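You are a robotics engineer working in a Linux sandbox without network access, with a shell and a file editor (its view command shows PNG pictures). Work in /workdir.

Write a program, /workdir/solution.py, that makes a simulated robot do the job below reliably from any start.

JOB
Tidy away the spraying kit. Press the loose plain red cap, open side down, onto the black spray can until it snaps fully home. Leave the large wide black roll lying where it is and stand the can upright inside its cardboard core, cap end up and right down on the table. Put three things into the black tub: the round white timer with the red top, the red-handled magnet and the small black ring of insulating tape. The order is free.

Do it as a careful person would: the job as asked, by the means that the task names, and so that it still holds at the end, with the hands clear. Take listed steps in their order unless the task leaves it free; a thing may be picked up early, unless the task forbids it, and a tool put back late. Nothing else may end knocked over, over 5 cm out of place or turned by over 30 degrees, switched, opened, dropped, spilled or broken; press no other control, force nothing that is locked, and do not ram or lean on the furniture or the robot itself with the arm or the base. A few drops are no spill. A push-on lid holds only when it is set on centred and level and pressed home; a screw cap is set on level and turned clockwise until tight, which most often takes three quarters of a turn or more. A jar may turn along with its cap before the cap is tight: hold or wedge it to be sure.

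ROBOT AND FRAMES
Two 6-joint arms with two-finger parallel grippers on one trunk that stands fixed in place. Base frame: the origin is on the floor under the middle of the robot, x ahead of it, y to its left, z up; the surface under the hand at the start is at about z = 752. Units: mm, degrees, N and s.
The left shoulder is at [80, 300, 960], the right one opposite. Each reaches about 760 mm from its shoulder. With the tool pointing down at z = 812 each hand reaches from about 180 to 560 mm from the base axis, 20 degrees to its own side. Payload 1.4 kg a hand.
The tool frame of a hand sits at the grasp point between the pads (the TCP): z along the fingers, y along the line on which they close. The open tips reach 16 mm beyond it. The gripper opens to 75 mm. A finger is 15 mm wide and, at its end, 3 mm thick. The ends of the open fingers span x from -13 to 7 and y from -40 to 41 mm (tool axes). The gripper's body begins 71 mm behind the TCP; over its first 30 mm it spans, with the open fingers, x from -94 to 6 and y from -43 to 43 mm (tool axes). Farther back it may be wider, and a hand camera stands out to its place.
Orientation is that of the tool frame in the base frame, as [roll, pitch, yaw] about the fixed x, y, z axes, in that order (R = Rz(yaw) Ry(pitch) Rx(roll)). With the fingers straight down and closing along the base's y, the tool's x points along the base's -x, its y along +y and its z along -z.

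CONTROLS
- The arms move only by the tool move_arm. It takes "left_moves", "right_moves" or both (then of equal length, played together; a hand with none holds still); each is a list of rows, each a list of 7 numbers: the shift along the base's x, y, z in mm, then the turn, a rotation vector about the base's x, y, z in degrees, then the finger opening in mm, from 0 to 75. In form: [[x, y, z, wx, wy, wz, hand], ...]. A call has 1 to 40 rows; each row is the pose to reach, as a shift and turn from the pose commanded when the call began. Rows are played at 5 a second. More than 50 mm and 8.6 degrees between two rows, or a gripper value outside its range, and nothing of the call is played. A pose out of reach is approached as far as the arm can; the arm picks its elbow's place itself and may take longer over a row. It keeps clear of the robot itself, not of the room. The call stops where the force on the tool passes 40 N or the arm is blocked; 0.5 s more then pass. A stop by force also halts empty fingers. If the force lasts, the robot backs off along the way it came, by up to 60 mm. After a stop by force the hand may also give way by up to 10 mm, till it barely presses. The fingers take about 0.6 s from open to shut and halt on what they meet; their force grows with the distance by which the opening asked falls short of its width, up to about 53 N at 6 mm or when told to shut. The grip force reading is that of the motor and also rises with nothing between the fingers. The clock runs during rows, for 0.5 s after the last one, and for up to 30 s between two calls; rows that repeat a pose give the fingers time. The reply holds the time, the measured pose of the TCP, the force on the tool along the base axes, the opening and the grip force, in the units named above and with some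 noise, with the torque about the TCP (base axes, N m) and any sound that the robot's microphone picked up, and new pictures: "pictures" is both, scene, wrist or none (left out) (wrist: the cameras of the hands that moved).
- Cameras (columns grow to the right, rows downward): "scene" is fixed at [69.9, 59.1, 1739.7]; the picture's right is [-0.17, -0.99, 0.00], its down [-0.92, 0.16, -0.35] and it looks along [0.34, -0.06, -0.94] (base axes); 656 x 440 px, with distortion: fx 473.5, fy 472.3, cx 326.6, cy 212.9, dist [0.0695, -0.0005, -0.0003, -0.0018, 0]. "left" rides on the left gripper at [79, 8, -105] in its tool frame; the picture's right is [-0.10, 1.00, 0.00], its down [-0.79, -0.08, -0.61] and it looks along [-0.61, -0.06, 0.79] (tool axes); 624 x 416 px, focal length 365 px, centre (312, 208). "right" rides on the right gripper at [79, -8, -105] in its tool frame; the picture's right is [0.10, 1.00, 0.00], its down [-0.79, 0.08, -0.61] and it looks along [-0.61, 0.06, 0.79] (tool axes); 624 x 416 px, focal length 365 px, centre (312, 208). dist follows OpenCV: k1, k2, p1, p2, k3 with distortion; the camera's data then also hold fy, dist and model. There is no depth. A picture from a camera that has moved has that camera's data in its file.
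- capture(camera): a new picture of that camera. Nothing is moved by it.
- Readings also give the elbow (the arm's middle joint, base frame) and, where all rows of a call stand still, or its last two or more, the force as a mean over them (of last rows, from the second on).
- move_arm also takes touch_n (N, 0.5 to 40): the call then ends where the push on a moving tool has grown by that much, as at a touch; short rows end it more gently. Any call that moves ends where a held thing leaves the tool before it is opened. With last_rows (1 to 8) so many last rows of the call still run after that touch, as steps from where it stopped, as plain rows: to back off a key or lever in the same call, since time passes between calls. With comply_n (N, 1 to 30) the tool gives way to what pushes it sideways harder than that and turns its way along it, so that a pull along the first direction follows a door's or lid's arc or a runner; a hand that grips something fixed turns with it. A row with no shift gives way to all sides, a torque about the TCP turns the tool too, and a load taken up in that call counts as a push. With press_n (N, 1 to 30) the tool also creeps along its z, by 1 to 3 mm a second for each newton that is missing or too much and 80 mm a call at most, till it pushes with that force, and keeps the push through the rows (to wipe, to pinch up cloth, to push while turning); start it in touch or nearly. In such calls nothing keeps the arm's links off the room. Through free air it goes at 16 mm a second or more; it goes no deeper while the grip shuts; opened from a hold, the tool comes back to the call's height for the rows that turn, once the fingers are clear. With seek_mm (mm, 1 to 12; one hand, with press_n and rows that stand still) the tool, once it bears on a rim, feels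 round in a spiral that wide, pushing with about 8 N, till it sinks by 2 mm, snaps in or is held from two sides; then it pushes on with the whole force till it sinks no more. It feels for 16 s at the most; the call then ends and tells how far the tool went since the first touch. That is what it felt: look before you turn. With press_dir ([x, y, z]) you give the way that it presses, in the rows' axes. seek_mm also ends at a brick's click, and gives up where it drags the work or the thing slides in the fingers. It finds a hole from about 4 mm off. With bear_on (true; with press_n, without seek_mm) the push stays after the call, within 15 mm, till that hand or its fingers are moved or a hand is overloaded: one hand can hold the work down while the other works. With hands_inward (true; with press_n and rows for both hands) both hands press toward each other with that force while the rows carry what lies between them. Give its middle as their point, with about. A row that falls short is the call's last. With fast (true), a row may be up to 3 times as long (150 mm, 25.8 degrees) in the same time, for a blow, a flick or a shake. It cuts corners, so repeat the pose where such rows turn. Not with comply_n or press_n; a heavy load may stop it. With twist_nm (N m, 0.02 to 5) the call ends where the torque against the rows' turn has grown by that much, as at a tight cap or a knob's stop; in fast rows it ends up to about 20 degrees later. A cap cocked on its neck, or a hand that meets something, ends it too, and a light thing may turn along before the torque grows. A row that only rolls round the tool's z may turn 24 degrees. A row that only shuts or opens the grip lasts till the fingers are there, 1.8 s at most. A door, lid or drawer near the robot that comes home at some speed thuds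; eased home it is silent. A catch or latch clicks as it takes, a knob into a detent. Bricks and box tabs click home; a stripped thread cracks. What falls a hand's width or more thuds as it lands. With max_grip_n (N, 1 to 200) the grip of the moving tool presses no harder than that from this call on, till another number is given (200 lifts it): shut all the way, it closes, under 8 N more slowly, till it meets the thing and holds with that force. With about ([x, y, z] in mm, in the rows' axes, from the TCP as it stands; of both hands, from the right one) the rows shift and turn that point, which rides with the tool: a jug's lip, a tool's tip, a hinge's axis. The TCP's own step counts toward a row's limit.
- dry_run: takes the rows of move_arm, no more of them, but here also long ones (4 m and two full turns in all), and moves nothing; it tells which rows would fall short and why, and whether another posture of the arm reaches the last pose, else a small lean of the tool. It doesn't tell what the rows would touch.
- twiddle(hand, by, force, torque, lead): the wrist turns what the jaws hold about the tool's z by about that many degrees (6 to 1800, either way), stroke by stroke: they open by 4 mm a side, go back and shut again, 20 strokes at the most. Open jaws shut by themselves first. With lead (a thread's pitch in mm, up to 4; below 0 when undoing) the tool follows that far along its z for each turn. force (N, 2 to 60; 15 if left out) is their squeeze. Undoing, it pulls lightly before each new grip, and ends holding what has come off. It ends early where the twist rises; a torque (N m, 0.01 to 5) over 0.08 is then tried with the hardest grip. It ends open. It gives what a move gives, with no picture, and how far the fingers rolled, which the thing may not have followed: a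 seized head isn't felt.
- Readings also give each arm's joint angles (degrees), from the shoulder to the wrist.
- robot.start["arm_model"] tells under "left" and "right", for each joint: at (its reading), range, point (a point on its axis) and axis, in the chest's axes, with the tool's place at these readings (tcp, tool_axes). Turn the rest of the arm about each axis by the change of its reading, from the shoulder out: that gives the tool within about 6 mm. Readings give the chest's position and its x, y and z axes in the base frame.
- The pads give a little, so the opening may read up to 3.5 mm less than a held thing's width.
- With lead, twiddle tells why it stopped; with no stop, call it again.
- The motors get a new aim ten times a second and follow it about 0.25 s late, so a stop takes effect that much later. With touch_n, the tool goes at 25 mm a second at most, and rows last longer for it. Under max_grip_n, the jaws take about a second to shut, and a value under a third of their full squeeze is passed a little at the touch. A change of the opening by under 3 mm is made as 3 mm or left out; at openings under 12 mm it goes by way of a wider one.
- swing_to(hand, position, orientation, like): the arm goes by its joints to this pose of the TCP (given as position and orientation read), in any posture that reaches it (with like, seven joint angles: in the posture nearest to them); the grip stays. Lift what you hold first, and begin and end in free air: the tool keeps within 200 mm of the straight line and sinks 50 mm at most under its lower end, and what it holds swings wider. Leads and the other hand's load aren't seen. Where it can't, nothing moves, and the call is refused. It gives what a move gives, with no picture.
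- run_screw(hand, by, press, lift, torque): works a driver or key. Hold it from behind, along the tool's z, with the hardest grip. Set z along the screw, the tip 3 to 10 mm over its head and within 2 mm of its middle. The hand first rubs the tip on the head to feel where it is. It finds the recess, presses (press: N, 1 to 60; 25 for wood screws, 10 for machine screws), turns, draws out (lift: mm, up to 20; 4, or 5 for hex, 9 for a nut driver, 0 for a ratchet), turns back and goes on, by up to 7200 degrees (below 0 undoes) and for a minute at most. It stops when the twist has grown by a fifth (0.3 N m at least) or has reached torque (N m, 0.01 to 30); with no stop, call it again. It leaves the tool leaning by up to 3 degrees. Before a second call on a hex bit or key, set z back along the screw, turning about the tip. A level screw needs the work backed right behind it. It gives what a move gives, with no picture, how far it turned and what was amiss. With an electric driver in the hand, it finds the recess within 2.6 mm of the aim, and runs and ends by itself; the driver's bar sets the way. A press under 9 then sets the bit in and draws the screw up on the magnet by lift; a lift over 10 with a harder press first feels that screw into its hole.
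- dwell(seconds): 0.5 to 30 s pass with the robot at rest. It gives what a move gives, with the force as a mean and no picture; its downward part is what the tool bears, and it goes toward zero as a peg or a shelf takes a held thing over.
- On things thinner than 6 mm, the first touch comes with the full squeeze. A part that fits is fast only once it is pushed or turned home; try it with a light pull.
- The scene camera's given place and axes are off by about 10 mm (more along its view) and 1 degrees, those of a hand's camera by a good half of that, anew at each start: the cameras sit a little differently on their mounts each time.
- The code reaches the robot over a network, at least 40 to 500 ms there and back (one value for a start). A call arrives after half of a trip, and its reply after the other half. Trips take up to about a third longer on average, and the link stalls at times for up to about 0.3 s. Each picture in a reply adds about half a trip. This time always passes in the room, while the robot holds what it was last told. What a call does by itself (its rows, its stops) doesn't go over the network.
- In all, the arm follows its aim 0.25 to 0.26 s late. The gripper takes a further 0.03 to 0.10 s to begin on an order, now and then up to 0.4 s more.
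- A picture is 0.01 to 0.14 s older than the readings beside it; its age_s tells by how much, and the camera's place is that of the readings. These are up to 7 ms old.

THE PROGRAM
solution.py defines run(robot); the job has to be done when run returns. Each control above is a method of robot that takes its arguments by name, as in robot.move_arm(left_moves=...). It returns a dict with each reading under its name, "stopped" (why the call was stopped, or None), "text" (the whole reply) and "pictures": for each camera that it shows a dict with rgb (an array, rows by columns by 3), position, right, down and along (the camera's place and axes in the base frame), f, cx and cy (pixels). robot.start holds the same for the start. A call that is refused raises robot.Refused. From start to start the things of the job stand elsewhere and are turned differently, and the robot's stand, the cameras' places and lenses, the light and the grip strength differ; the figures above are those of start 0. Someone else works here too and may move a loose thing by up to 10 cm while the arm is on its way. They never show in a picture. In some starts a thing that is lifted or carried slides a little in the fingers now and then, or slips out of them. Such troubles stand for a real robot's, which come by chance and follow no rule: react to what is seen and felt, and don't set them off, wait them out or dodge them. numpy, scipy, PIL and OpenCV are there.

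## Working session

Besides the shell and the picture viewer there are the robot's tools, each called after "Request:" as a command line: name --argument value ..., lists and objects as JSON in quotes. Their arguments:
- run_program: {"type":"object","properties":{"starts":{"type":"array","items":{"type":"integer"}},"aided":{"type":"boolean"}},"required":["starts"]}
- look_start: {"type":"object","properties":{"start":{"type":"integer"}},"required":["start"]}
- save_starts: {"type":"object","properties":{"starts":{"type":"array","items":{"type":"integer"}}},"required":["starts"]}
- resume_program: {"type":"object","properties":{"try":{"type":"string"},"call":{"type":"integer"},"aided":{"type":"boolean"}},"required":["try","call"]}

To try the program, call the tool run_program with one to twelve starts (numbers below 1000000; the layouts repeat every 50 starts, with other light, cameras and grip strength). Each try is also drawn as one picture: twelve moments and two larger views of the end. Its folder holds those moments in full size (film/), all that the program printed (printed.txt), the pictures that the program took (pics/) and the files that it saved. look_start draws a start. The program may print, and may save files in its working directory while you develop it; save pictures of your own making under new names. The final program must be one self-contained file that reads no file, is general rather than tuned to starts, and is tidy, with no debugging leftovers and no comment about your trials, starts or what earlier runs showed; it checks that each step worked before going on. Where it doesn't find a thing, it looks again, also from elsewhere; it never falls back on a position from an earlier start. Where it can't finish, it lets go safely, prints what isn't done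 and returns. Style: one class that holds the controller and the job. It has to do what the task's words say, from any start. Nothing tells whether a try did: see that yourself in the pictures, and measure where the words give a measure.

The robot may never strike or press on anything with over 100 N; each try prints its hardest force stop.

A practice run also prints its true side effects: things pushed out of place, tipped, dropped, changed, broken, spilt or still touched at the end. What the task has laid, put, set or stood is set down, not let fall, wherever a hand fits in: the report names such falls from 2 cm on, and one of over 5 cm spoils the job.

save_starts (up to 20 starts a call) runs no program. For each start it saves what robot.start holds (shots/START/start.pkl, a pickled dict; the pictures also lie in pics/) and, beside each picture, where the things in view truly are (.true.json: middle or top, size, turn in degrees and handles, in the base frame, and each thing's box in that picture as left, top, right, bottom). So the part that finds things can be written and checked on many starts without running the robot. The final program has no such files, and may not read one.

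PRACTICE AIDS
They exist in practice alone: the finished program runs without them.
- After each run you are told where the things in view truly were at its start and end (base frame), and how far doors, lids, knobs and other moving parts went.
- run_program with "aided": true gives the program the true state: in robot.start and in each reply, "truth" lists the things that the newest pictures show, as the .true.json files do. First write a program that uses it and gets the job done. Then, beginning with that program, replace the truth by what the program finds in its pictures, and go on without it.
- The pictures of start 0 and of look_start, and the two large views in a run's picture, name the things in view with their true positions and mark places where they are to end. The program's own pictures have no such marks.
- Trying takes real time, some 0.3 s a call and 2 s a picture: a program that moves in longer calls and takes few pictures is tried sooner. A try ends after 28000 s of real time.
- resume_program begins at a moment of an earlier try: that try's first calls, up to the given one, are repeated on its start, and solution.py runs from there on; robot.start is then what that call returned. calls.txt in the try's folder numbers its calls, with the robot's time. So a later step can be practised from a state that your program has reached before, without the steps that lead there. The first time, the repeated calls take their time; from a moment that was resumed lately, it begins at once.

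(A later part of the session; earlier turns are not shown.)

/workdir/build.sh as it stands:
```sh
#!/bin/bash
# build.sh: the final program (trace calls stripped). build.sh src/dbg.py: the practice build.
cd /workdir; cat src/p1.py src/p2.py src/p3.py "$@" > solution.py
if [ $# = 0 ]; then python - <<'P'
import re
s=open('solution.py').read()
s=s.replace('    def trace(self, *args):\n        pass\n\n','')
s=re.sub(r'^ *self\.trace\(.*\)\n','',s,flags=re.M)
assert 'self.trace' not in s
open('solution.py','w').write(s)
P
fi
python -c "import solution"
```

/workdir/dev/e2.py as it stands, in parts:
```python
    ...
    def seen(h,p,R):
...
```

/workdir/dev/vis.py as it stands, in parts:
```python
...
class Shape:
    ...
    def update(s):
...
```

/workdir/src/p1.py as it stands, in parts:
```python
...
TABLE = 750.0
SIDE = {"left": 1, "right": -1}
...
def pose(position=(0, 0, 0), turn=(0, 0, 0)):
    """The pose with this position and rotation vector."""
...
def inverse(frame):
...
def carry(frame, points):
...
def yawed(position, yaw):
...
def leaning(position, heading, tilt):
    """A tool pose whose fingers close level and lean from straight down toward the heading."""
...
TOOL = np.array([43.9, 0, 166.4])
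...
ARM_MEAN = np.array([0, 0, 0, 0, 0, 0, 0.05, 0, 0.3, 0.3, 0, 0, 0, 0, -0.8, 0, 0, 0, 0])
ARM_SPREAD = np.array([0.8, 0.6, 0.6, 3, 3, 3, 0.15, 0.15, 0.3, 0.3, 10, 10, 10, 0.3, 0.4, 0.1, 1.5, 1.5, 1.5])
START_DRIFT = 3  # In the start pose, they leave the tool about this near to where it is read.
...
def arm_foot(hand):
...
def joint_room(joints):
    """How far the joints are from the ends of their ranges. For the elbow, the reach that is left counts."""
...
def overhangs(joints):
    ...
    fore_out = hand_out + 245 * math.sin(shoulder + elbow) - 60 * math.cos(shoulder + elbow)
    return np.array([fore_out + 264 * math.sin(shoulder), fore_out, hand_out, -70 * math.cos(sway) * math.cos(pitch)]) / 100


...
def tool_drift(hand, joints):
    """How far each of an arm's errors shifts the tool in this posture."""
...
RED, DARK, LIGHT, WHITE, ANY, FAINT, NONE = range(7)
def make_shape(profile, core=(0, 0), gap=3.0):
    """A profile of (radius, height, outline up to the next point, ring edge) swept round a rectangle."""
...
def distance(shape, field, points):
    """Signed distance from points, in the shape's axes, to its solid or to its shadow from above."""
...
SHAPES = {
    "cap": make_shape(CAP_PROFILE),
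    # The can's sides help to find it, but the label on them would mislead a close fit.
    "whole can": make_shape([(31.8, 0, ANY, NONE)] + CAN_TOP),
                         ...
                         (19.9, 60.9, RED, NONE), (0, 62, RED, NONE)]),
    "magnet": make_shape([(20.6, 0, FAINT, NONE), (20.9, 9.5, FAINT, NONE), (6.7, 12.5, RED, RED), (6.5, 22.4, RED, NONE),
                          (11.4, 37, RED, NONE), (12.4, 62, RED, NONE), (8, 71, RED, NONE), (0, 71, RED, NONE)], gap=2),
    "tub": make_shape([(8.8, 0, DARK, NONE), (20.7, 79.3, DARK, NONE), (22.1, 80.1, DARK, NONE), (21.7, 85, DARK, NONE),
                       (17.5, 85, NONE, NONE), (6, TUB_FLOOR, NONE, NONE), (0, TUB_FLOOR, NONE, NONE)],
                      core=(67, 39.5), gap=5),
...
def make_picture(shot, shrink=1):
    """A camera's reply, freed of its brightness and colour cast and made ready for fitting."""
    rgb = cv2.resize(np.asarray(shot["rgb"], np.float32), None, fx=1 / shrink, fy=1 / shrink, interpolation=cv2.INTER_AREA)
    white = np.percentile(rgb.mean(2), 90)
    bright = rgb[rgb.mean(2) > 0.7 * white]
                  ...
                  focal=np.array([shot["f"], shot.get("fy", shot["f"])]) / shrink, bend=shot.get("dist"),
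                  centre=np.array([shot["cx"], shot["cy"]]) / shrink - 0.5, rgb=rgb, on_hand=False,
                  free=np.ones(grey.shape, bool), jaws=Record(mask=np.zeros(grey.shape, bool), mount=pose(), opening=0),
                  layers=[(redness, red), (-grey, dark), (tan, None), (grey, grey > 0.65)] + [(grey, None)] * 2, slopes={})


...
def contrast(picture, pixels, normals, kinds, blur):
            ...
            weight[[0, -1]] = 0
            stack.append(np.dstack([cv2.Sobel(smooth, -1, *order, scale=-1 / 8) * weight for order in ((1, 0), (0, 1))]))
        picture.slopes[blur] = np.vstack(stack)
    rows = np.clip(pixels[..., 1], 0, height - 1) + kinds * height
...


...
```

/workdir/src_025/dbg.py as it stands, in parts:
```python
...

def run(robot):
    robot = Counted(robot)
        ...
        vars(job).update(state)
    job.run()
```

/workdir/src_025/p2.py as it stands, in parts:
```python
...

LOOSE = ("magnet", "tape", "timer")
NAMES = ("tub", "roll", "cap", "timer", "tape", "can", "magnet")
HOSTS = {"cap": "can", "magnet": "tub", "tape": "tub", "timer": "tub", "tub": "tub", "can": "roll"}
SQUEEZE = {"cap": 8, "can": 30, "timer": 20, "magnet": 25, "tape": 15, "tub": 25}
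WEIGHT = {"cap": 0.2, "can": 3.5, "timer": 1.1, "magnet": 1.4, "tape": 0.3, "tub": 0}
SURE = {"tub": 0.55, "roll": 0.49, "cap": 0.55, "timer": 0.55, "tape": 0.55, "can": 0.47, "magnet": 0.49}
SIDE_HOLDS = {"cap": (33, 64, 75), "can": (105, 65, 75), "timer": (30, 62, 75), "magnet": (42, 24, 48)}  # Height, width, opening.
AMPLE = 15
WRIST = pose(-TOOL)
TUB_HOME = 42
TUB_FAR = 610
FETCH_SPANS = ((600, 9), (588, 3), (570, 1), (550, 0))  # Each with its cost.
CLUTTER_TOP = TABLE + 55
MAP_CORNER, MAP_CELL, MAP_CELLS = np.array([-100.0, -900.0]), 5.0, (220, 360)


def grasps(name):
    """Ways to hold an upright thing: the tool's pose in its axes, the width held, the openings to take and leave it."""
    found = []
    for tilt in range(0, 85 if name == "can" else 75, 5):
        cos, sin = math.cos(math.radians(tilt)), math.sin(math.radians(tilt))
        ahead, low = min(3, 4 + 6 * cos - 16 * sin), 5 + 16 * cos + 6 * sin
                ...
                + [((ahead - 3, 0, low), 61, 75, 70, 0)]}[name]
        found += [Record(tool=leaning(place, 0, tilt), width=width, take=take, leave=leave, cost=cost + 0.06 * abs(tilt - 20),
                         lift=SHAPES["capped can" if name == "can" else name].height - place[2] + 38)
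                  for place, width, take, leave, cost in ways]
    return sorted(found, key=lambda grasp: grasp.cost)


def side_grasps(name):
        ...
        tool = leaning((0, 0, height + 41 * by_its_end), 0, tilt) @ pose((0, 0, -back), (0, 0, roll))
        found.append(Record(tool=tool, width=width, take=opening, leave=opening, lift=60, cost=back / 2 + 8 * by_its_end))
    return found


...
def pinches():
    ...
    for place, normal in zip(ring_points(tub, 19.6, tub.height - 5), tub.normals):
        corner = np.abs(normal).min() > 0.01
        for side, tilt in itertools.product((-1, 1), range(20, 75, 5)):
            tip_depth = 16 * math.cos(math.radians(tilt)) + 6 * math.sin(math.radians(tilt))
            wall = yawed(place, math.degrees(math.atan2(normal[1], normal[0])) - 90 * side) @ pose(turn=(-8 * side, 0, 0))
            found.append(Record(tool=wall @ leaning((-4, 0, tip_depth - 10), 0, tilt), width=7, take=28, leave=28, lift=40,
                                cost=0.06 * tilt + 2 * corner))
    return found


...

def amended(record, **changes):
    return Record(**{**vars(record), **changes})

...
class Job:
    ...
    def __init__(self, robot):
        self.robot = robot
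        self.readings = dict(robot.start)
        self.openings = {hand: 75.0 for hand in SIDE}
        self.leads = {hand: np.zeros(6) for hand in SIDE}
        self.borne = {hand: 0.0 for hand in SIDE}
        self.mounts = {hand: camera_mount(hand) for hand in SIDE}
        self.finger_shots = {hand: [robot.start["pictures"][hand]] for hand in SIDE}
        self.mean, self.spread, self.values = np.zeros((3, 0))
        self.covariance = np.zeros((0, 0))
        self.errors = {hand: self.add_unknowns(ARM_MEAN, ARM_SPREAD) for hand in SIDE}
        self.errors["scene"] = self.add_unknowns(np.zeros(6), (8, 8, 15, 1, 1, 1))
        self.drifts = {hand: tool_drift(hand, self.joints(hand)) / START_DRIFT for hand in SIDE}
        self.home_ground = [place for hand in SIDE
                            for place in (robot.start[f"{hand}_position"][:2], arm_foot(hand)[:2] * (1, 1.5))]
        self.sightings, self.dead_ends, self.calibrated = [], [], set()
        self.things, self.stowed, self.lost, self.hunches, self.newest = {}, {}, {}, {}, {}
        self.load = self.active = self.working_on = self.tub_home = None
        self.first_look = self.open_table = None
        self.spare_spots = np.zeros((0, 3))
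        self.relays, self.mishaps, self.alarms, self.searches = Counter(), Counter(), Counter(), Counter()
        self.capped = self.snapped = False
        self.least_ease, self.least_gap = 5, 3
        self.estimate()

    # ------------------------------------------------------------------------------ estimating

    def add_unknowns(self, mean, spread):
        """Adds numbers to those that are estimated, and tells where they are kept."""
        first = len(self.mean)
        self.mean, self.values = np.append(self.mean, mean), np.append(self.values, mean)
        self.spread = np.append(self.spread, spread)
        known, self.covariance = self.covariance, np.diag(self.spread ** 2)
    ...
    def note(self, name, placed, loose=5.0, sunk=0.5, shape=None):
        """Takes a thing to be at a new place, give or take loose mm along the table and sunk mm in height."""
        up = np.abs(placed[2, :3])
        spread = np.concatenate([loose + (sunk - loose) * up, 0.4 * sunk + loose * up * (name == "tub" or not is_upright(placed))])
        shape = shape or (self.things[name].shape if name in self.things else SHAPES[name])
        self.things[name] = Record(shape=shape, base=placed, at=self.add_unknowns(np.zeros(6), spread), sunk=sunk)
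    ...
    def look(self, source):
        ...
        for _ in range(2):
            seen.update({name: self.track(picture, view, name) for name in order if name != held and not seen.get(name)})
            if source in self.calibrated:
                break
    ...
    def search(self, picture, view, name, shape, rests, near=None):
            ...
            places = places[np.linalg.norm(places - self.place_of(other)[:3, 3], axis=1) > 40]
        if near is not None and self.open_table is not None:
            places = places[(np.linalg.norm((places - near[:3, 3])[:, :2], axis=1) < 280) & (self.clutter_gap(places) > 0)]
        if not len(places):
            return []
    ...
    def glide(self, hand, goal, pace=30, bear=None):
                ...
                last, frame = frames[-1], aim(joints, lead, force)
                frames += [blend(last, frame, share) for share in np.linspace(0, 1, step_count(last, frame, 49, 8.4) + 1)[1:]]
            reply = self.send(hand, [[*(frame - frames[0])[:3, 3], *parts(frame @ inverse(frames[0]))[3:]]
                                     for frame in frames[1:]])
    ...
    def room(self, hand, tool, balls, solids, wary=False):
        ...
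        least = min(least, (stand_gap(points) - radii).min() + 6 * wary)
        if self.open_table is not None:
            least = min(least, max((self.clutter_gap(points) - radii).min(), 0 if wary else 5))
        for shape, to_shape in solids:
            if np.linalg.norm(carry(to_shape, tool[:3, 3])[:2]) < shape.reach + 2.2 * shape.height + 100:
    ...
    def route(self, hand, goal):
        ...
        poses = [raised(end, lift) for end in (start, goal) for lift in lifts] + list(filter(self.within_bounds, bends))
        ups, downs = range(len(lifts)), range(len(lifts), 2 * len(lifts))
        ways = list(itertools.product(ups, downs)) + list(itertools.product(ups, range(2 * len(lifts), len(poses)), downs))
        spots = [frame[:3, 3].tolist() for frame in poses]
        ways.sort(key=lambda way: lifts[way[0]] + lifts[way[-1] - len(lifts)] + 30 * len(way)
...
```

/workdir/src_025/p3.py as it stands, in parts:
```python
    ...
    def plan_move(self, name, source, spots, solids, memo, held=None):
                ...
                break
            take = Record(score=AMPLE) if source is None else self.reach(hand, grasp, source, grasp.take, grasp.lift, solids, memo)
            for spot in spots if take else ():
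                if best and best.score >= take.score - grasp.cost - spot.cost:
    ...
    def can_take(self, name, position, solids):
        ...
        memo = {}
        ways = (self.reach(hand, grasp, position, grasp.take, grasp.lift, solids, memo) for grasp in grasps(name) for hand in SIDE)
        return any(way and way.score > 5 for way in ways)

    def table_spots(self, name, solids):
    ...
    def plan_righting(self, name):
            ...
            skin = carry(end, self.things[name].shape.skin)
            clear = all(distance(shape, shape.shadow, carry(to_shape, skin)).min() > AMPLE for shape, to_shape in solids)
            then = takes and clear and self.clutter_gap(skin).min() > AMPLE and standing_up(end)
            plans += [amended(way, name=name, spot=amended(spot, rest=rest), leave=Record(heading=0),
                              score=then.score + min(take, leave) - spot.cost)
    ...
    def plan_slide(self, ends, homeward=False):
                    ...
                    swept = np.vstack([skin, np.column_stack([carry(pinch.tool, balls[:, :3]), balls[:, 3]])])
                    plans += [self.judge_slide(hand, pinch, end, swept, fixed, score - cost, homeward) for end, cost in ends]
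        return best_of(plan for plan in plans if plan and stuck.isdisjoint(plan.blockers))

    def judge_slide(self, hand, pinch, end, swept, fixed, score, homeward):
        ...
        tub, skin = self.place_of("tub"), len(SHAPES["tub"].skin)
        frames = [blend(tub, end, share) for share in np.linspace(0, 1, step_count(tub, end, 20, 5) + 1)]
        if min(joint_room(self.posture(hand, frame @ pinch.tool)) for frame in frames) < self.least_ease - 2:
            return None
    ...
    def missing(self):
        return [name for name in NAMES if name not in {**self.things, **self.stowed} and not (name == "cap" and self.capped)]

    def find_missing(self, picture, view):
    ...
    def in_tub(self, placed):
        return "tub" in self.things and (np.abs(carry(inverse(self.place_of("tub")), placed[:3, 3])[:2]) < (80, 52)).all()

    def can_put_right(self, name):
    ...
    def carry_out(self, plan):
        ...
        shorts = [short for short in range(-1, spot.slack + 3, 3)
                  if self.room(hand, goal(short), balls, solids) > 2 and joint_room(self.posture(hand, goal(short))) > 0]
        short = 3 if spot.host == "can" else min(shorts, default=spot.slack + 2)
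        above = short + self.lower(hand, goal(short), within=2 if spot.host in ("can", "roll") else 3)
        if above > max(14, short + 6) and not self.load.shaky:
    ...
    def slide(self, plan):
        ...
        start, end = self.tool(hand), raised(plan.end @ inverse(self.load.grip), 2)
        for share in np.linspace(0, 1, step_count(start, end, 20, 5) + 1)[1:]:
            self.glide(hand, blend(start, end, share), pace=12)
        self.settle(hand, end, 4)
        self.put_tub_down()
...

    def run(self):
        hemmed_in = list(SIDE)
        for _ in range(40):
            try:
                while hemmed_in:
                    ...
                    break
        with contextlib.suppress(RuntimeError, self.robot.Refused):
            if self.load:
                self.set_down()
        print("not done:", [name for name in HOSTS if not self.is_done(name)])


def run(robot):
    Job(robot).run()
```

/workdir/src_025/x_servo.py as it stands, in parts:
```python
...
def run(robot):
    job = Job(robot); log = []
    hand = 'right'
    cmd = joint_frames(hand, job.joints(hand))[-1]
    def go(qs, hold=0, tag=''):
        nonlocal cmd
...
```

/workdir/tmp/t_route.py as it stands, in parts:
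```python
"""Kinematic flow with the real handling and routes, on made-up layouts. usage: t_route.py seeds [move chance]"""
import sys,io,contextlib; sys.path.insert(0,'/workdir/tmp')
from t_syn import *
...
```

```bash
cd /workdir && cp -r src src_pre_tidy && cat > tmp/tidy1.py <<'EOF'
import sys; sys.path.insert(0,'/workdir/tmp')
from sub import sub
sub('p1.py','''    return np.array([fore_out + 264 * math.sin(shoulder), fore_out, hand_out, -70 * math.cos(sway) * math.cos(pitch)]) / 100
''','''    hand_aside = -70 * math.cos(sway) * math.cos(pitch)
    return np.array([fore_out + 264 * math.sin(shoulder), fore_out, hand_out, hand_aside]) / 100
''')
sub('p1.py','''    "magnet": make_shape([(20.6, 0, FAINT, NONE), (20.9, 9.5, FAINT, NONE), (6.7, 12.5, RED, RED), (6.5, 22.4, RED, NONE),
                          (11.4, 37, RED, NONE), (12.4, 62, RED, NONE), (8, 71, RED, NONE), (0, 71, RED, NONE)], gap=2),
''','''    "magnet": make_shape([(20.6, 0, FAINT, NONE), (20.9, 9.5, FAINT, NONE), (6.7, 12.5, RED, RED),
                          (6.5, 22.4, RED, NONE), (11.4, 37, RED, NONE), (12.4, 62, RED, NONE), (8, 71, RED, NONE),
                          (0, 71, RED, NONE)], gap=2),
''')
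sub('p1.py','''    rgb = cv2.resize(np.asarray(shot["rgb"], np.float32), None, fx=1 / shrink, fy=1 / shrink, interpolation=cv2.INTER_AREA)
''','''    rgb = np.asarray(shot["rgb"], np.float32)
    rgb = cv2.resize(rgb, None, fx=1 / shrink, fy=1 / shrink, interpolation=cv2.INTER_AREA)
''')
sub('p1.py','''                  centre=np.array([shot["cx"], shot["cy"]]) / shrink - 0.5, rgb=rgb, on_hand=False,
''','''                  centre=np.array([shot["cx"], shot["cy"]]) / shrink - 0.5, rgb=rgb, on_hand=False, slopes={},
''')
sub('p1.py','''[(grey, None)] * 2, slopes={})''','''[(grey, None)] * 2)''')
sub('p1.py','''            stack.append(np.dstack([cv2.Sobel(smooth, -1, *order, scale=-1 / 8) * weight for order in ((1, 0), (0, 1))]))
''','''            stack.append(np.dstack([cv2.Sobel(smooth, -1, *way, scale=-1 / 8) * weight for way in ((1, 0), (0, 1))]))
''')
sub('p2.py','''LOOSE = ("magnet", "tape", "timer")
NAMES = ("tub", "roll", "cap", "timer", "tape", "can", "magnet")
HOSTS = {"cap": "can", "magnet": "tub", "tape": "tub", "timer": "tub", "tub": "tub", "can": "roll"}
SQUEEZE = {"cap": 8, "can": 30, "timer": 20, "magnet": 25, "tape": 15, "tub": 25}
WEIGHT = {"cap": 0.2, "can": 3.5, "timer": 1.1, "magnet": 1.4, "tape": 0.3, "tub": 0}
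SURE = {"tub": 0.55, "roll": 0.49, "cap": 0.55, "timer": 0.55, "tape": 0.55, "can": 0.47, "magnet": 0.49}
SIDE_HOLDS = {"cap": (33, 64, 75), "can": (105, 65, 75), "timer": (30, 62, 75), "magnet": (42, 24, 48)}  # Height, width, opening.
AMPLE = 15
WRIST = pose(-TOOL)
TUB_HOME = 42
TUB_FAR = 610
FETCH_SPANS = ((600, 9), (588, 3), (570, 1), (550, 0))  # Each with its cost.
CLUTTER_TOP = TABLE + 55
''','''NAMES = ("tub", "roll", "cap", "timer", "tape", "can", "magnet")
LOOSE = ("magnet", "tape", "timer")
# The things in the order in which they are dealt with, each with what it goes onto or into, and in words.
HOSTS = {"cap": "can", "magnet": "tub", "tape": "tub", "timer": "tub", "tub": "tub", "can": "roll"}
STEPS = {"cap": "cap pressed home on the can", "magnet": "magnet in the tub", "tape": "insulating tape in the tub",
         "timer": "timer in the tub", "tub": "tub back in its place", "can": "capped can stood in the roll"}
SQUEEZE = {"cap": 8, "can": 30, "timer": 20, "magnet": 25, "tape": 15, "tub": 25}
WEIGHT = {"cap": 0.2, "can": 3.5, "timer": 1.1, "magnet": 1.4, "tape": 0.3, "tub": 0}
# The score from which a search has found a thing.
SURE = {"tub": 0.55, "roll": 0.49, "cap": 0.55, "timer": 0.55, "tape": 0.55, "can": 0.47, "magnet": 0.49}
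# Where a fallen thing is held along its axis, its width there, and the opening to take it with.
SIDE_HOLDS = {"cap": (33, 64, 75), "can": (105, 65, 75), "timer": (30, 62, 75), "magnet": (42, 24, 48)}
AMPLE = 15  # A wider gap than this is no better.
WRIST = pose(-TOOL)
TUB_FAR = 610  # Farther from an arm's foot, no hand reaches the tub's floor, and the tub is slid nearer meanwhile.
TUB_HOME = 42  # It is then slid back to within this of where it stood.
FETCH_SPANS = ((600, 9), (588, 3), (570, 1), (550, 0))  # How near it may be brought, each with its cost.
CLUTTER_TOP = TABLE + 55  # What else lies among the things is taken to be this high.
''')
sub('p2.py','''        found += [Record(tool=leaning(place, 0, tilt), width=width, take=take, leave=leave, cost=cost + 0.06 * abs(tilt - 20),
                         lift=SHAPES["capped can" if name == "can" else name].height - place[2] + 38)
''','''        found += [Record(tool=leaning(place, 0, tilt), width=width, take=take, leave=leave,
                         lift=height - place[2] + 38, cost=cost + 0.06 * abs(tilt - 20))
''')
sub('p2.py','''    found = []
    for tilt in range(0, 85 if name == "can" else 75, 5):
''','''    height, found = SHAPES["capped can" if name == "can" else name].height, []
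    for tilt in range(0, 85 if name == "can" else 75, 5):
''')
sub('p2.py','''        found.append(Record(tool=tool, width=width, take=opening, leave=opening, lift=60, cost=back / 2 + 8 * by_its_end))
''','''        cost = back / 2 + 8 * by_its_end
        found.append(Record(tool=tool, width=width, take=opening, leave=opening, lift=60, cost=cost))
''')
sub('p2.py','''        corner = np.abs(normal).min() > 0.01
''','''        corner, outward = np.abs(normal).min() > 0.01, math.degrees(math.atan2(normal[1], normal[0]))
''')
sub('p2.py','''            wall = yawed(place, math.degrees(math.atan2(normal[1], normal[0])) - 90 * side) @ pose(turn=(-8 * side, 0, 0))
            found.append(Record(tool=wall @ leaning((-4, 0, tip_depth - 10), 0, tilt), width=7, take=28, leave=28, lift=40,
                                cost=0.06 * tilt + 2 * corner))
''','''            wall = yawed(place, outward - 90 * side) @ pose(turn=(-8 * side, 0, 0))
            tool = wall @ leaning((-4, 0, tip_depth - 10), 0, tilt)
            found.append(Record(tool=tool, width=7, take=28, leave=28, lift=40, cost=0.06 * tilt + 2 * corner))
''')
sub('p2.py','''        up = np.abs(placed[2, :3])
        spread = np.concatenate([loose + (sunk - loose) * up, 0.4 * sunk + loose * up * (name == "tub" or not is_upright(placed))])
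''','''        up, has_heading = np.abs(placed[2, :3]), name == "tub" or not is_upright(placed)
        spread = np.concatenate([loose + (sunk - loose) * up, 0.4 * sunk + loose * up * has_heading])
''')
sub('p2.py','''            seen.update({name: self.track(picture, view, name) for name in order if name != held and not seen.get(name)})
''','''            sought = [name for name in order if name != held and not seen.get(name)]
            seen.update({name: self.track(picture, view, name) for name in sought})
''')
sub('p2.py','''        if near is not None and self.open_table is not None:
            places = places[(np.linalg.norm((places - near[:3, 3])[:, :2], axis=1) < 280) & (self.clutter_gap(places) > 0)]
''','''        if near is not None:
            places = places[np.linalg.norm((places - near[:3, 3])[:, :2], axis=1) < 280]
            places = places[self.clutter_gap(places) > 0]
''')
sub('p2.py','''                frames += [blend(last, frame, share) for share in np.linspace(0, 1, step_count(last, frame, 49, 8.4) + 1)[1:]]
''','''                frames += stepped(last, frame, 49, 8.4)[1:]
''')
sub('p2.py','''def amended(record, **changes):''','''def stepped(first, last, shift, turn):
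    """Poses from first to last, with no more than this shift and turn between two."""
    return [blend(first, last, share) for share in np.linspace(0, 1, step_count(first, last, shift, turn) + 1)]


def amended(record, **changes):''')
sub('p3.py','''        frames = [blend(tub, end, share) for share in np.linspace(0, 1, step_count(tub, end, 20, 5) + 1)]
''','''        frames = stepped(tub, end, 20, 5)
''')
sub('p3.py','''        for share in np.linspace(0, 1, step_count(start, end, 20, 5) + 1)[1:]:
            self.glide(hand, blend(start, end, share), pace=12)
''','''        for frame in stepped(start, end, 20, 5)[1:]:
            self.glide(hand, frame, pace=12)
''')
sub('p2.py','''        ups, downs = range(len(lifts)), range(len(lifts), 2 * len(lifts))
        ways = list(itertools.product(ups, downs)) + list(itertools.product(ups, range(2 * len(lifts), len(poses)), downs))
''','''        ups, downs, detours = range(len(lifts)), range(len(lifts), 2 * len(lifts)), range(2 * len(lifts), len(poses))
        ways = [*itertools.product(ups, downs), *itertools.product(ups, detours, downs)]
''')
sub('p2.py','''        if self.open_table is not None:
            least = min(least, max((self.clutter_gap(points) - radii).min(), 0 if wary else 5))
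''','''        least = min(least, max((self.clutter_gap(points) - radii).min(), 0 if wary else 5))
''')
sub('p2.py','''        self.load = self.active = self.working_on = self.tub_home = None
        self.first_look = self.open_table = None
        self.spare_spots = np.zeros((0, 3))
''','''        self.load = self.working_on = self.tub_home = self.first_look = None
        self.active = "left"
        self.open_table, self.spare_spots = np.full(MAP_CELLS, 1000.0), np.zeros((0, 3))
''')
sub('p3.py','''            take = Record(score=AMPLE) if source is None else self.reach(hand, grasp, source, grasp.take, grasp.lift, solids, memo)
''','''            take = (Record(score=AMPLE) if source is None
                    else self.reach(hand, grasp, source, grasp.take, grasp.lift, solids, memo))
''')
sub('p3.py','''        ways = (self.reach(hand, grasp, position, grasp.take, grasp.lift, solids, memo) for grasp in grasps(name) for hand in SIDE)
''','''        ways = (self.reach(hand, grasp, position, grasp.take, grasp.lift, solids, memo)
                for grasp in grasps(name) for hand in SIDE)
''')
sub('p3.py','''            clear = all(distance(shape, shape.shadow, carry(to_shape, skin)).min() > AMPLE for shape, to_shape in solids)
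            then = takes and clear and self.clutter_gap(skin).min() > AMPLE and standing_up(end)
''','''            gaps = [distance(shape, shape.shadow, carry(to_shape, skin)) for shape, to_shape in solids]
            then = takes and np.min([self.clutter_gap(skin), *gaps]) > AMPLE and standing_up(end)
''')
sub('p3.py','''                    plans += [self.judge_slide(hand, pinch, end, swept, fixed, score - cost, homeward) for end, cost in ends]
''','''                    plans += [self.judge_slide(hand, pinch, end, swept, fixed, score - cost, homeward)
                              for end, cost in ends]
''')
sub('p3.py','''        return [name for name in NAMES if name not in {**self.things, **self.stowed} and not (name == "cap" and self.capped)]
''','''        known = {*self.things, *self.stowed, *["cap"] * self.capped}
        return [name for name in NAMES if name not in known]
''')
sub('p3.py','''        return "tub" in self.things and (np.abs(carry(inverse(self.place_of("tub")), placed[:3, 3])[:2]) < (80, 52)).all()
''','''        return "tub" in self.things and (np.abs((inverse(self.place_of("tub")) @ placed)[:2, 3]) < (80, 52)).all()
''')
sub('p3.py','''                  if self.room(hand, goal(short), balls, solids) > 2 and joint_room(self.posture(hand, goal(short))) > 0]
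''','''                  if self.room(hand, goal(short), balls, solids) > 2
                  and joint_room(self.posture(hand, goal(short))) > 0]
''')
sub('p3.py','''        with contextlib.suppress(RuntimeError, self.robot.Refused):
            if self.load:
                self.set_down()
        print("not done:", [name for name in HOSTS if not self.is_done(name)])
''','''        with contextlib.suppress(RuntimeError, self.robot.Refused):
            if hemmed_in:
                self.back_off(hemmed_in.pop())
        with contextlib.suppress(RuntimeError, self.robot.Refused):
            if self.load:
                self.set_down()
        left = [step for name, step in STEPS.items() if not self.is_done(name)]
        print(f"Not done: {'; '.join(left)}." if left else "The job is done.")
''')
EOF
python tmp/tidy1.py && ./build.sh src/dbg.py && awk 'length>120{print FILENAME":"FNR": "$0}' src/p[123].py; cat tmp/t_route.py | head -60
```

```text
"""Kinematic flow with the real handling and routes, on made-up layouts. usage: t_route.py seeds [move chance]"""
import sys,io,contextlib; sys.path.insert(0,'/workdir/tmp')
from t_syn import *
from scipy.spatial.transform import Rotation
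class Sim(Debug):
    def put(s,hand,joints):
        f=joint_frames(hand,joints)[-1]
        s.readings[hand+'_position']=f[:3,3]; s.readings[hand+'_orientation']=Rotation.from_matrix(f[:3,:3]).as_euler('xyz',degrees=True)
    def glide(s,hand,goal,pace=30,bear=None):
        s.active=hand; s.readings[hand+'_wrist_force']=[0,0,0]
        if bear is not None: s.borne[hand]=bear
        start=s.tool(hand); s.path+=apart(start,goal)
        s.put(hand,tamed(s.posture(hand,shifted(goal,s.rng.normal(size=3)*0.7))))
        m=apart(s.tool(hand),goal)
        if m>8: s.out.append('SHORT%.0f'%m)
    def set_fingers(s,hand,opening,force=200):
        s.openings[hand]=opening; s.readings[hand+'_opening']=opening or s.width
    def look(s,source):
        s.sightings+=[(Record(source=source),None,None)]*3
        return {n:True for n in s.things}
    def survey(s):
        for hand in SIDE: s.park(hand)
    def press(s,hand): s.snapped=True
    def grip(s,hand,name,grasp,held):
        s.width=grasp.width; super().grip(hand,name,grasp,held)
    def confirm(s,hand,name,thorough=True):
        if s.left and name!='tub' and name!='roll' and not s.load and s.rng.random()<s.chance:
            for _ in range(100):
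                a=s.rng.random()*math.tau; d=s.rng.uniform(45,100); placed=shifted(s.place_of(name),(d*math.cos(a),d*math.sin(a),0)); g,c=gap(s,name,placed)
                if g>10 and c>5 and span_to(placed)<max(690,span_to(s.place_of(name))):
                    s.note(name,placed); s.left-=1; raise RuntimeError('moved '+name)
        return s.look(hand)
    def trace(s,kind,*a):
        if kind=='plan':
            p=a[0]; s.worst=min(s.worst,p.score); s.out.append('%s%s %s%.0f %.0f'%(p.name[:3],'' if p.spot.host else '~',p.hand[0],tl(p),p.score))
        elif kind=='slide':
            p=a[0]; s.out.append('SLIDE %s%.0f %.0fmm %.0f'%(p.hand[0],tl(p),apart(p.end,s.place_of('tub')),p.score))
        elif kind=='TROUBLE':
            import traceback
            s.out.append('!'+str(a[0]).replace('the ','').replace(' hand finds no free way',' NOWAY')+('@'+'/'.join(f.name for f in traceback.extract_tb(a[0].__traceback__)[2:-1]) if 'way' in str(a[0]) else ''))
        elif kind=='note': s.out.append(a[0])
def sim(seed,chance):
    J,b,rng=make(seed); J.__class__=Sim; del J.trace; J.rng=rng; J.out=[]; J.left=1; J.chance=chance/2; J.worst=99; J.path=0; J.calibrated=set()
    J.robot.Refused=KeyError
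    for hand in SIDE:
        picture=make_picture(START['pictures'][hand]); J.newest[hand]=picture,None
    return J,b
def flow(seed,chance):
    J,b=sim(seed,chance); t0=time.time(); first=top(J)
    with contextlib.redirect_stdout(io.StringIO()): J.run()
    rest=[n for n in HOSTS if not J.is_done(n)]
    print(seed,'b%d'%b,', '.join(J.out),'LEFT %s'%rest if rest else 'POOR' if J.worst<-6 else 'ok','%.0fs'%(time.time()-t0),flush=True)
    if rest or J.worst<-6: cv2.imwrite(f'syn{seed}.png',np.hstack([first,top(J)]))
    return J
if __name__=='__main__':
    for seed in eval(sys.argv[1]): flow(seed,float(sys.argv[2]))
```

```bash
cd /workdir && cat > tmp/tidy2.py <<'EOF'
import sys; sys.path.insert(0,'/workdir/tmp')
from sub import sub, between
between('p2.py','''        self.robot = robot
''','''        self.estimate()

    # ------------------------------------------------------------------------------ estimating''','''        self.robot = robot

        # The arms: their last readings and orders, the way each joint last moved, and what is held.
        self.readings = dict(robot.start)
        self.openings = {hand: 75.0 for hand in SIDE}
        self.borne = {hand: 0.0 for hand in SIDE}
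        self.leads = {hand: np.zeros(6) for hand in SIDE}
        self.active, self.load = "left", None

        # The estimate: the errors of the arms and cameras, to which each thing adds its own unknowns.
        self.mounts = {hand: camera_mount(hand) for hand in SIDE}
        self.finger_shots = {hand: [robot.start["pictures"][hand]] for hand in SIDE}
        self.mean, self.spread, self.values = np.zeros((3, 0))
        self.covariance = np.zeros((0, 0))
        self.errors = {hand: self.add_unknowns(ARM_MEAN, ARM_SPREAD) for hand in SIDE}
        self.errors["scene"] = self.add_unknowns(np.zeros(6), (8, 8, 15, 1, 1, 1))
        self.drifts = {hand: tool_drift(hand, self.joints(hand)) / START_DRIFT for hand in SIDE}
        self.sightings, self.newest, self.calibrated = [], {}, set()

        # The table: things whose place is known, those in the tub, last and likely places, and the free ground.
        self.things, self.stowed, self.lost, self.hunches = {}, {}, {}, {}
        self.first_look, self.open_table, self.spare_spots = None, np.full(MAP_CELLS, 1000.0), np.zeros((0, 3))
        self.home_ground = [place for hand in SIDE
                            for place in (robot.start[f"{hand}_position"][:2], arm_foot(hand)[:2] * (1, 1.5))]

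        # The job: how far it has got, how often each thing has needed another go, and the margins for planning.
        self.capped = self.snapped = False
        self.working_on = self.tub_home = None
        self.relays, self.mishaps, self.alarms, self.searches = Counter(), Counter(), Counter(), Counter()
        self.dead_ends, self.least_ease, self.least_gap = [], 5, 3
''')
sub('p3.py','''    def run(self):
        hemmed_in = list(SIDE)
''','''    def run(self):
        """Looks and does the next move until none is left. After a mishap, the hand first backs off."""
        hemmed_in = list(SIDE)
''')
EOF
python tmp/tidy2.py && ./build.sh src/dbg.py && awk 'length>120{print FILENAME":"FNR": "$0}' src/p[123].py; cd tmp; export OPENBLAS_NUM_THREADS=1; (timeout 500 python t_route.py "[1,2,5,7]" 0.15 > r1.txt 2>&1 &) ; timeout 500 python t_route.py "[3,4,6,8]" 0.15; sleep 20; cat r1.txt
```

```text
3 b32 cap r25 11, SLIDE l65 254mm -13, mag r35 7, tap r25 5, !moved tape, tap r25 5, tim~ l50 7, tim r30 11, SLIDE l65 245mm -0, can r50 13 ok 79s
4 b29 cap r15 13, mag r35 6, tap~ l20 0, tap r35 3, tim~ l40 7, tim r40 10, can r20 15 ok 51s
6 b17 cap l20 12, mag l40 5, tap l35 4, tim~ l60 6, tim l40 9, can r55 13 ok 39s
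8 b28 cap r15 13, mag r10 10, tap r20 6, tim r20 10, can r20 14 ok 26s
1 b18 cap r20 12, SLIDE r36 25mm 2, mag r30 7, tap r40 3, tim l40 12, !moved timer, SLIDE r46 30mm 4, tim l60 3, SLIDE r26 35mm 4, can r30 14 ok 50s
2 b33 cap l30 9, SLIDE l41 82mm -4, mag~ r20 7, mag l35 10, tap l30 6, !moved tape, tap l30 6, tim l45 8, SLIDE l41 73mm 3, can r65 12 ok 62s
5 b26 cap r20 12, SLIDE l46 114mm -2, mag r35 8, tap~ l20 2, tap r25 5, tim~ l35 7, tim r30 10, SLIDE l41 105mm 3, can r45 14 ok 87s
```

```bash
cd /workdir && cat tmp/r1.txt | tail -1; cat > tmp/tidy3.py <<'EOF'
import sys; sys.path.insert(0,'/workdir/tmp')
from sub import sub, between
between('p3.py','''    def run(self):
''','''def run(robot):''','''    def work(self):
        """Looks and does the next move until none is left. After a mishap, the hand first backs off."""
        for _ in range(40):
            try:
                while self.hemmed_in:
                    self.back_off(self.hemmed_in.pop())
                self.survey()
                if not self.next_step() and all(self.searches[name] > 2 for name in self.missing()):
                    if self.least_gap == 1 or all(map(self.is_done, HOSTS)):
                        return
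                    self.least_ease = self.least_gap = 1  # What is left has to be done with less to spare.
            except (RuntimeError, ValueError, LookupError, self.robot.Refused) as trouble:
                print(f"Looking again: {trouble}.")
                self.trace("TROUBLE", trouble)
                self.mishaps[self.working_on] += 1
                self.hemmed_in.append(self.active)
                if self.mishaps[self.working_on] > 10:
                    return

    def finish(self):
        """Leaves the hands empty and clear, and tells what isn't done."""
        with contextlib.suppress(RuntimeError, self.robot.Refused):
            if self.hemmed_in:
                self.back_off(self.hemmed_in.pop())
        with contextlib.suppress(RuntimeError, self.robot.Refused):
            if self.load:
                self.set_down()
        left = [step for name, step in STEPS.items() if not self.is_done(name)]
        print(f"Not done: {'; '.join(left)}." if left else "The job is done.")


''')
sub('p3.py','''    Job(robot).run()
''','''    job = Job(robot)
    job.work()
    job.finish()
''')
sub('p2.py','''        self.active, self.load = "left", None
''','''        self.active, self.hemmed_in, self.load = "left", list(SIDE), None
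''')
sub('p2.py','''        # The arms: their last readings and orders, the way each joint last moved, and what is held.
''','''        # The arms: their last readings and orders, the way each joint last moved, which has to back off, what is held.
''')
sub('dbg.py','''    job.run()''','''    job.work()
    job.finish()''')
EOF
python tmp/tidy3.py && sed -i 's/J\.run()/J.work()/' tmp/t_route.py && ./build.sh && awk 'length>120{print FILENAME":"FNR": "$0}' solution.py; tail -45 solution.py; python -m pyflakes solution.py 2>&1 | head; grep -n "trace\|open(\|pickle" solution.py; rm -rf src_026; cp -r src src_026; df -h /workdir | tail -1
```

```text
5 b26 cap r20 12, SLIDE l46 114mm -2, mag r35 8, tap~ l20 2, tap r25 5, tim~ l35 7, tim r30 10, SLIDE l41 105mm 3, can r45 14 ok 87s
    def back_off(self, hand):
        """Lets go of what isn't properly held, and lifts the hand clear."""
        if self.load and self.load.name == "tub":
            self.put_tub_down()
        elif not self.load and self.openings[hand] == 0:
            self.set_fingers(hand, min(75, self.readings[f"{hand}_opening"] + 14))
        for height in (90, 60, 30):
            if joint_room(self.posture(hand, raised(self.tool(hand), height))) > 1:
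                self.lift(hand, height)
                break

    def work(self):
        """Looks and does the next move until none is left. After a mishap, the hand first backs off."""
        for _ in range(40):
            try:
                while self.hemmed_in:
                    self.back_off(self.hemmed_in.pop())
                self.survey()
                if not self.next_step() and all(self.searches[name] > 2 for name in self.missing()):
                    if self.least_gap == 1 or all(map(self.is_done, HOSTS)):
                        return
                    self.least_ease = self.least_gap = 1  # What is left has to be done with less to spare.
            except (RuntimeError, ValueError, LookupError, self.robot.Refused) as trouble:
                print(f"Looking again: {trouble}.")
                self.mishaps[self.working_on] += 1
                self.hemmed_in.append(self.active)
                if self.mishaps[self.working_on] > 10:
                    return

    def finish(self):
        """Leaves the hands empty and clear, and tells what isn't done."""
        with contextlib.suppress(RuntimeError, self.robot.Refused):
            if self.hemmed_in:
                self.back_off(self.hemmed_in.pop())
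        with contextlib.suppress(RuntimeError, self.robot.Refused):
            if self.load:
                self.set_down()
        left = [step for name, step in STEPS.items() if not self.is_done(name)]
        print(f"Not done: {'; '.join(left)}." if left else "The job is done.")


def run(robot):
    job = Job(robot)
    job.work()
    job.finish()
python3.13: No module named pyflakes
921:        vague = np.trace(covariance[:3, :3]) > 15 ** 2
/dev/vda        252G  5.4G   76G   7% /
```

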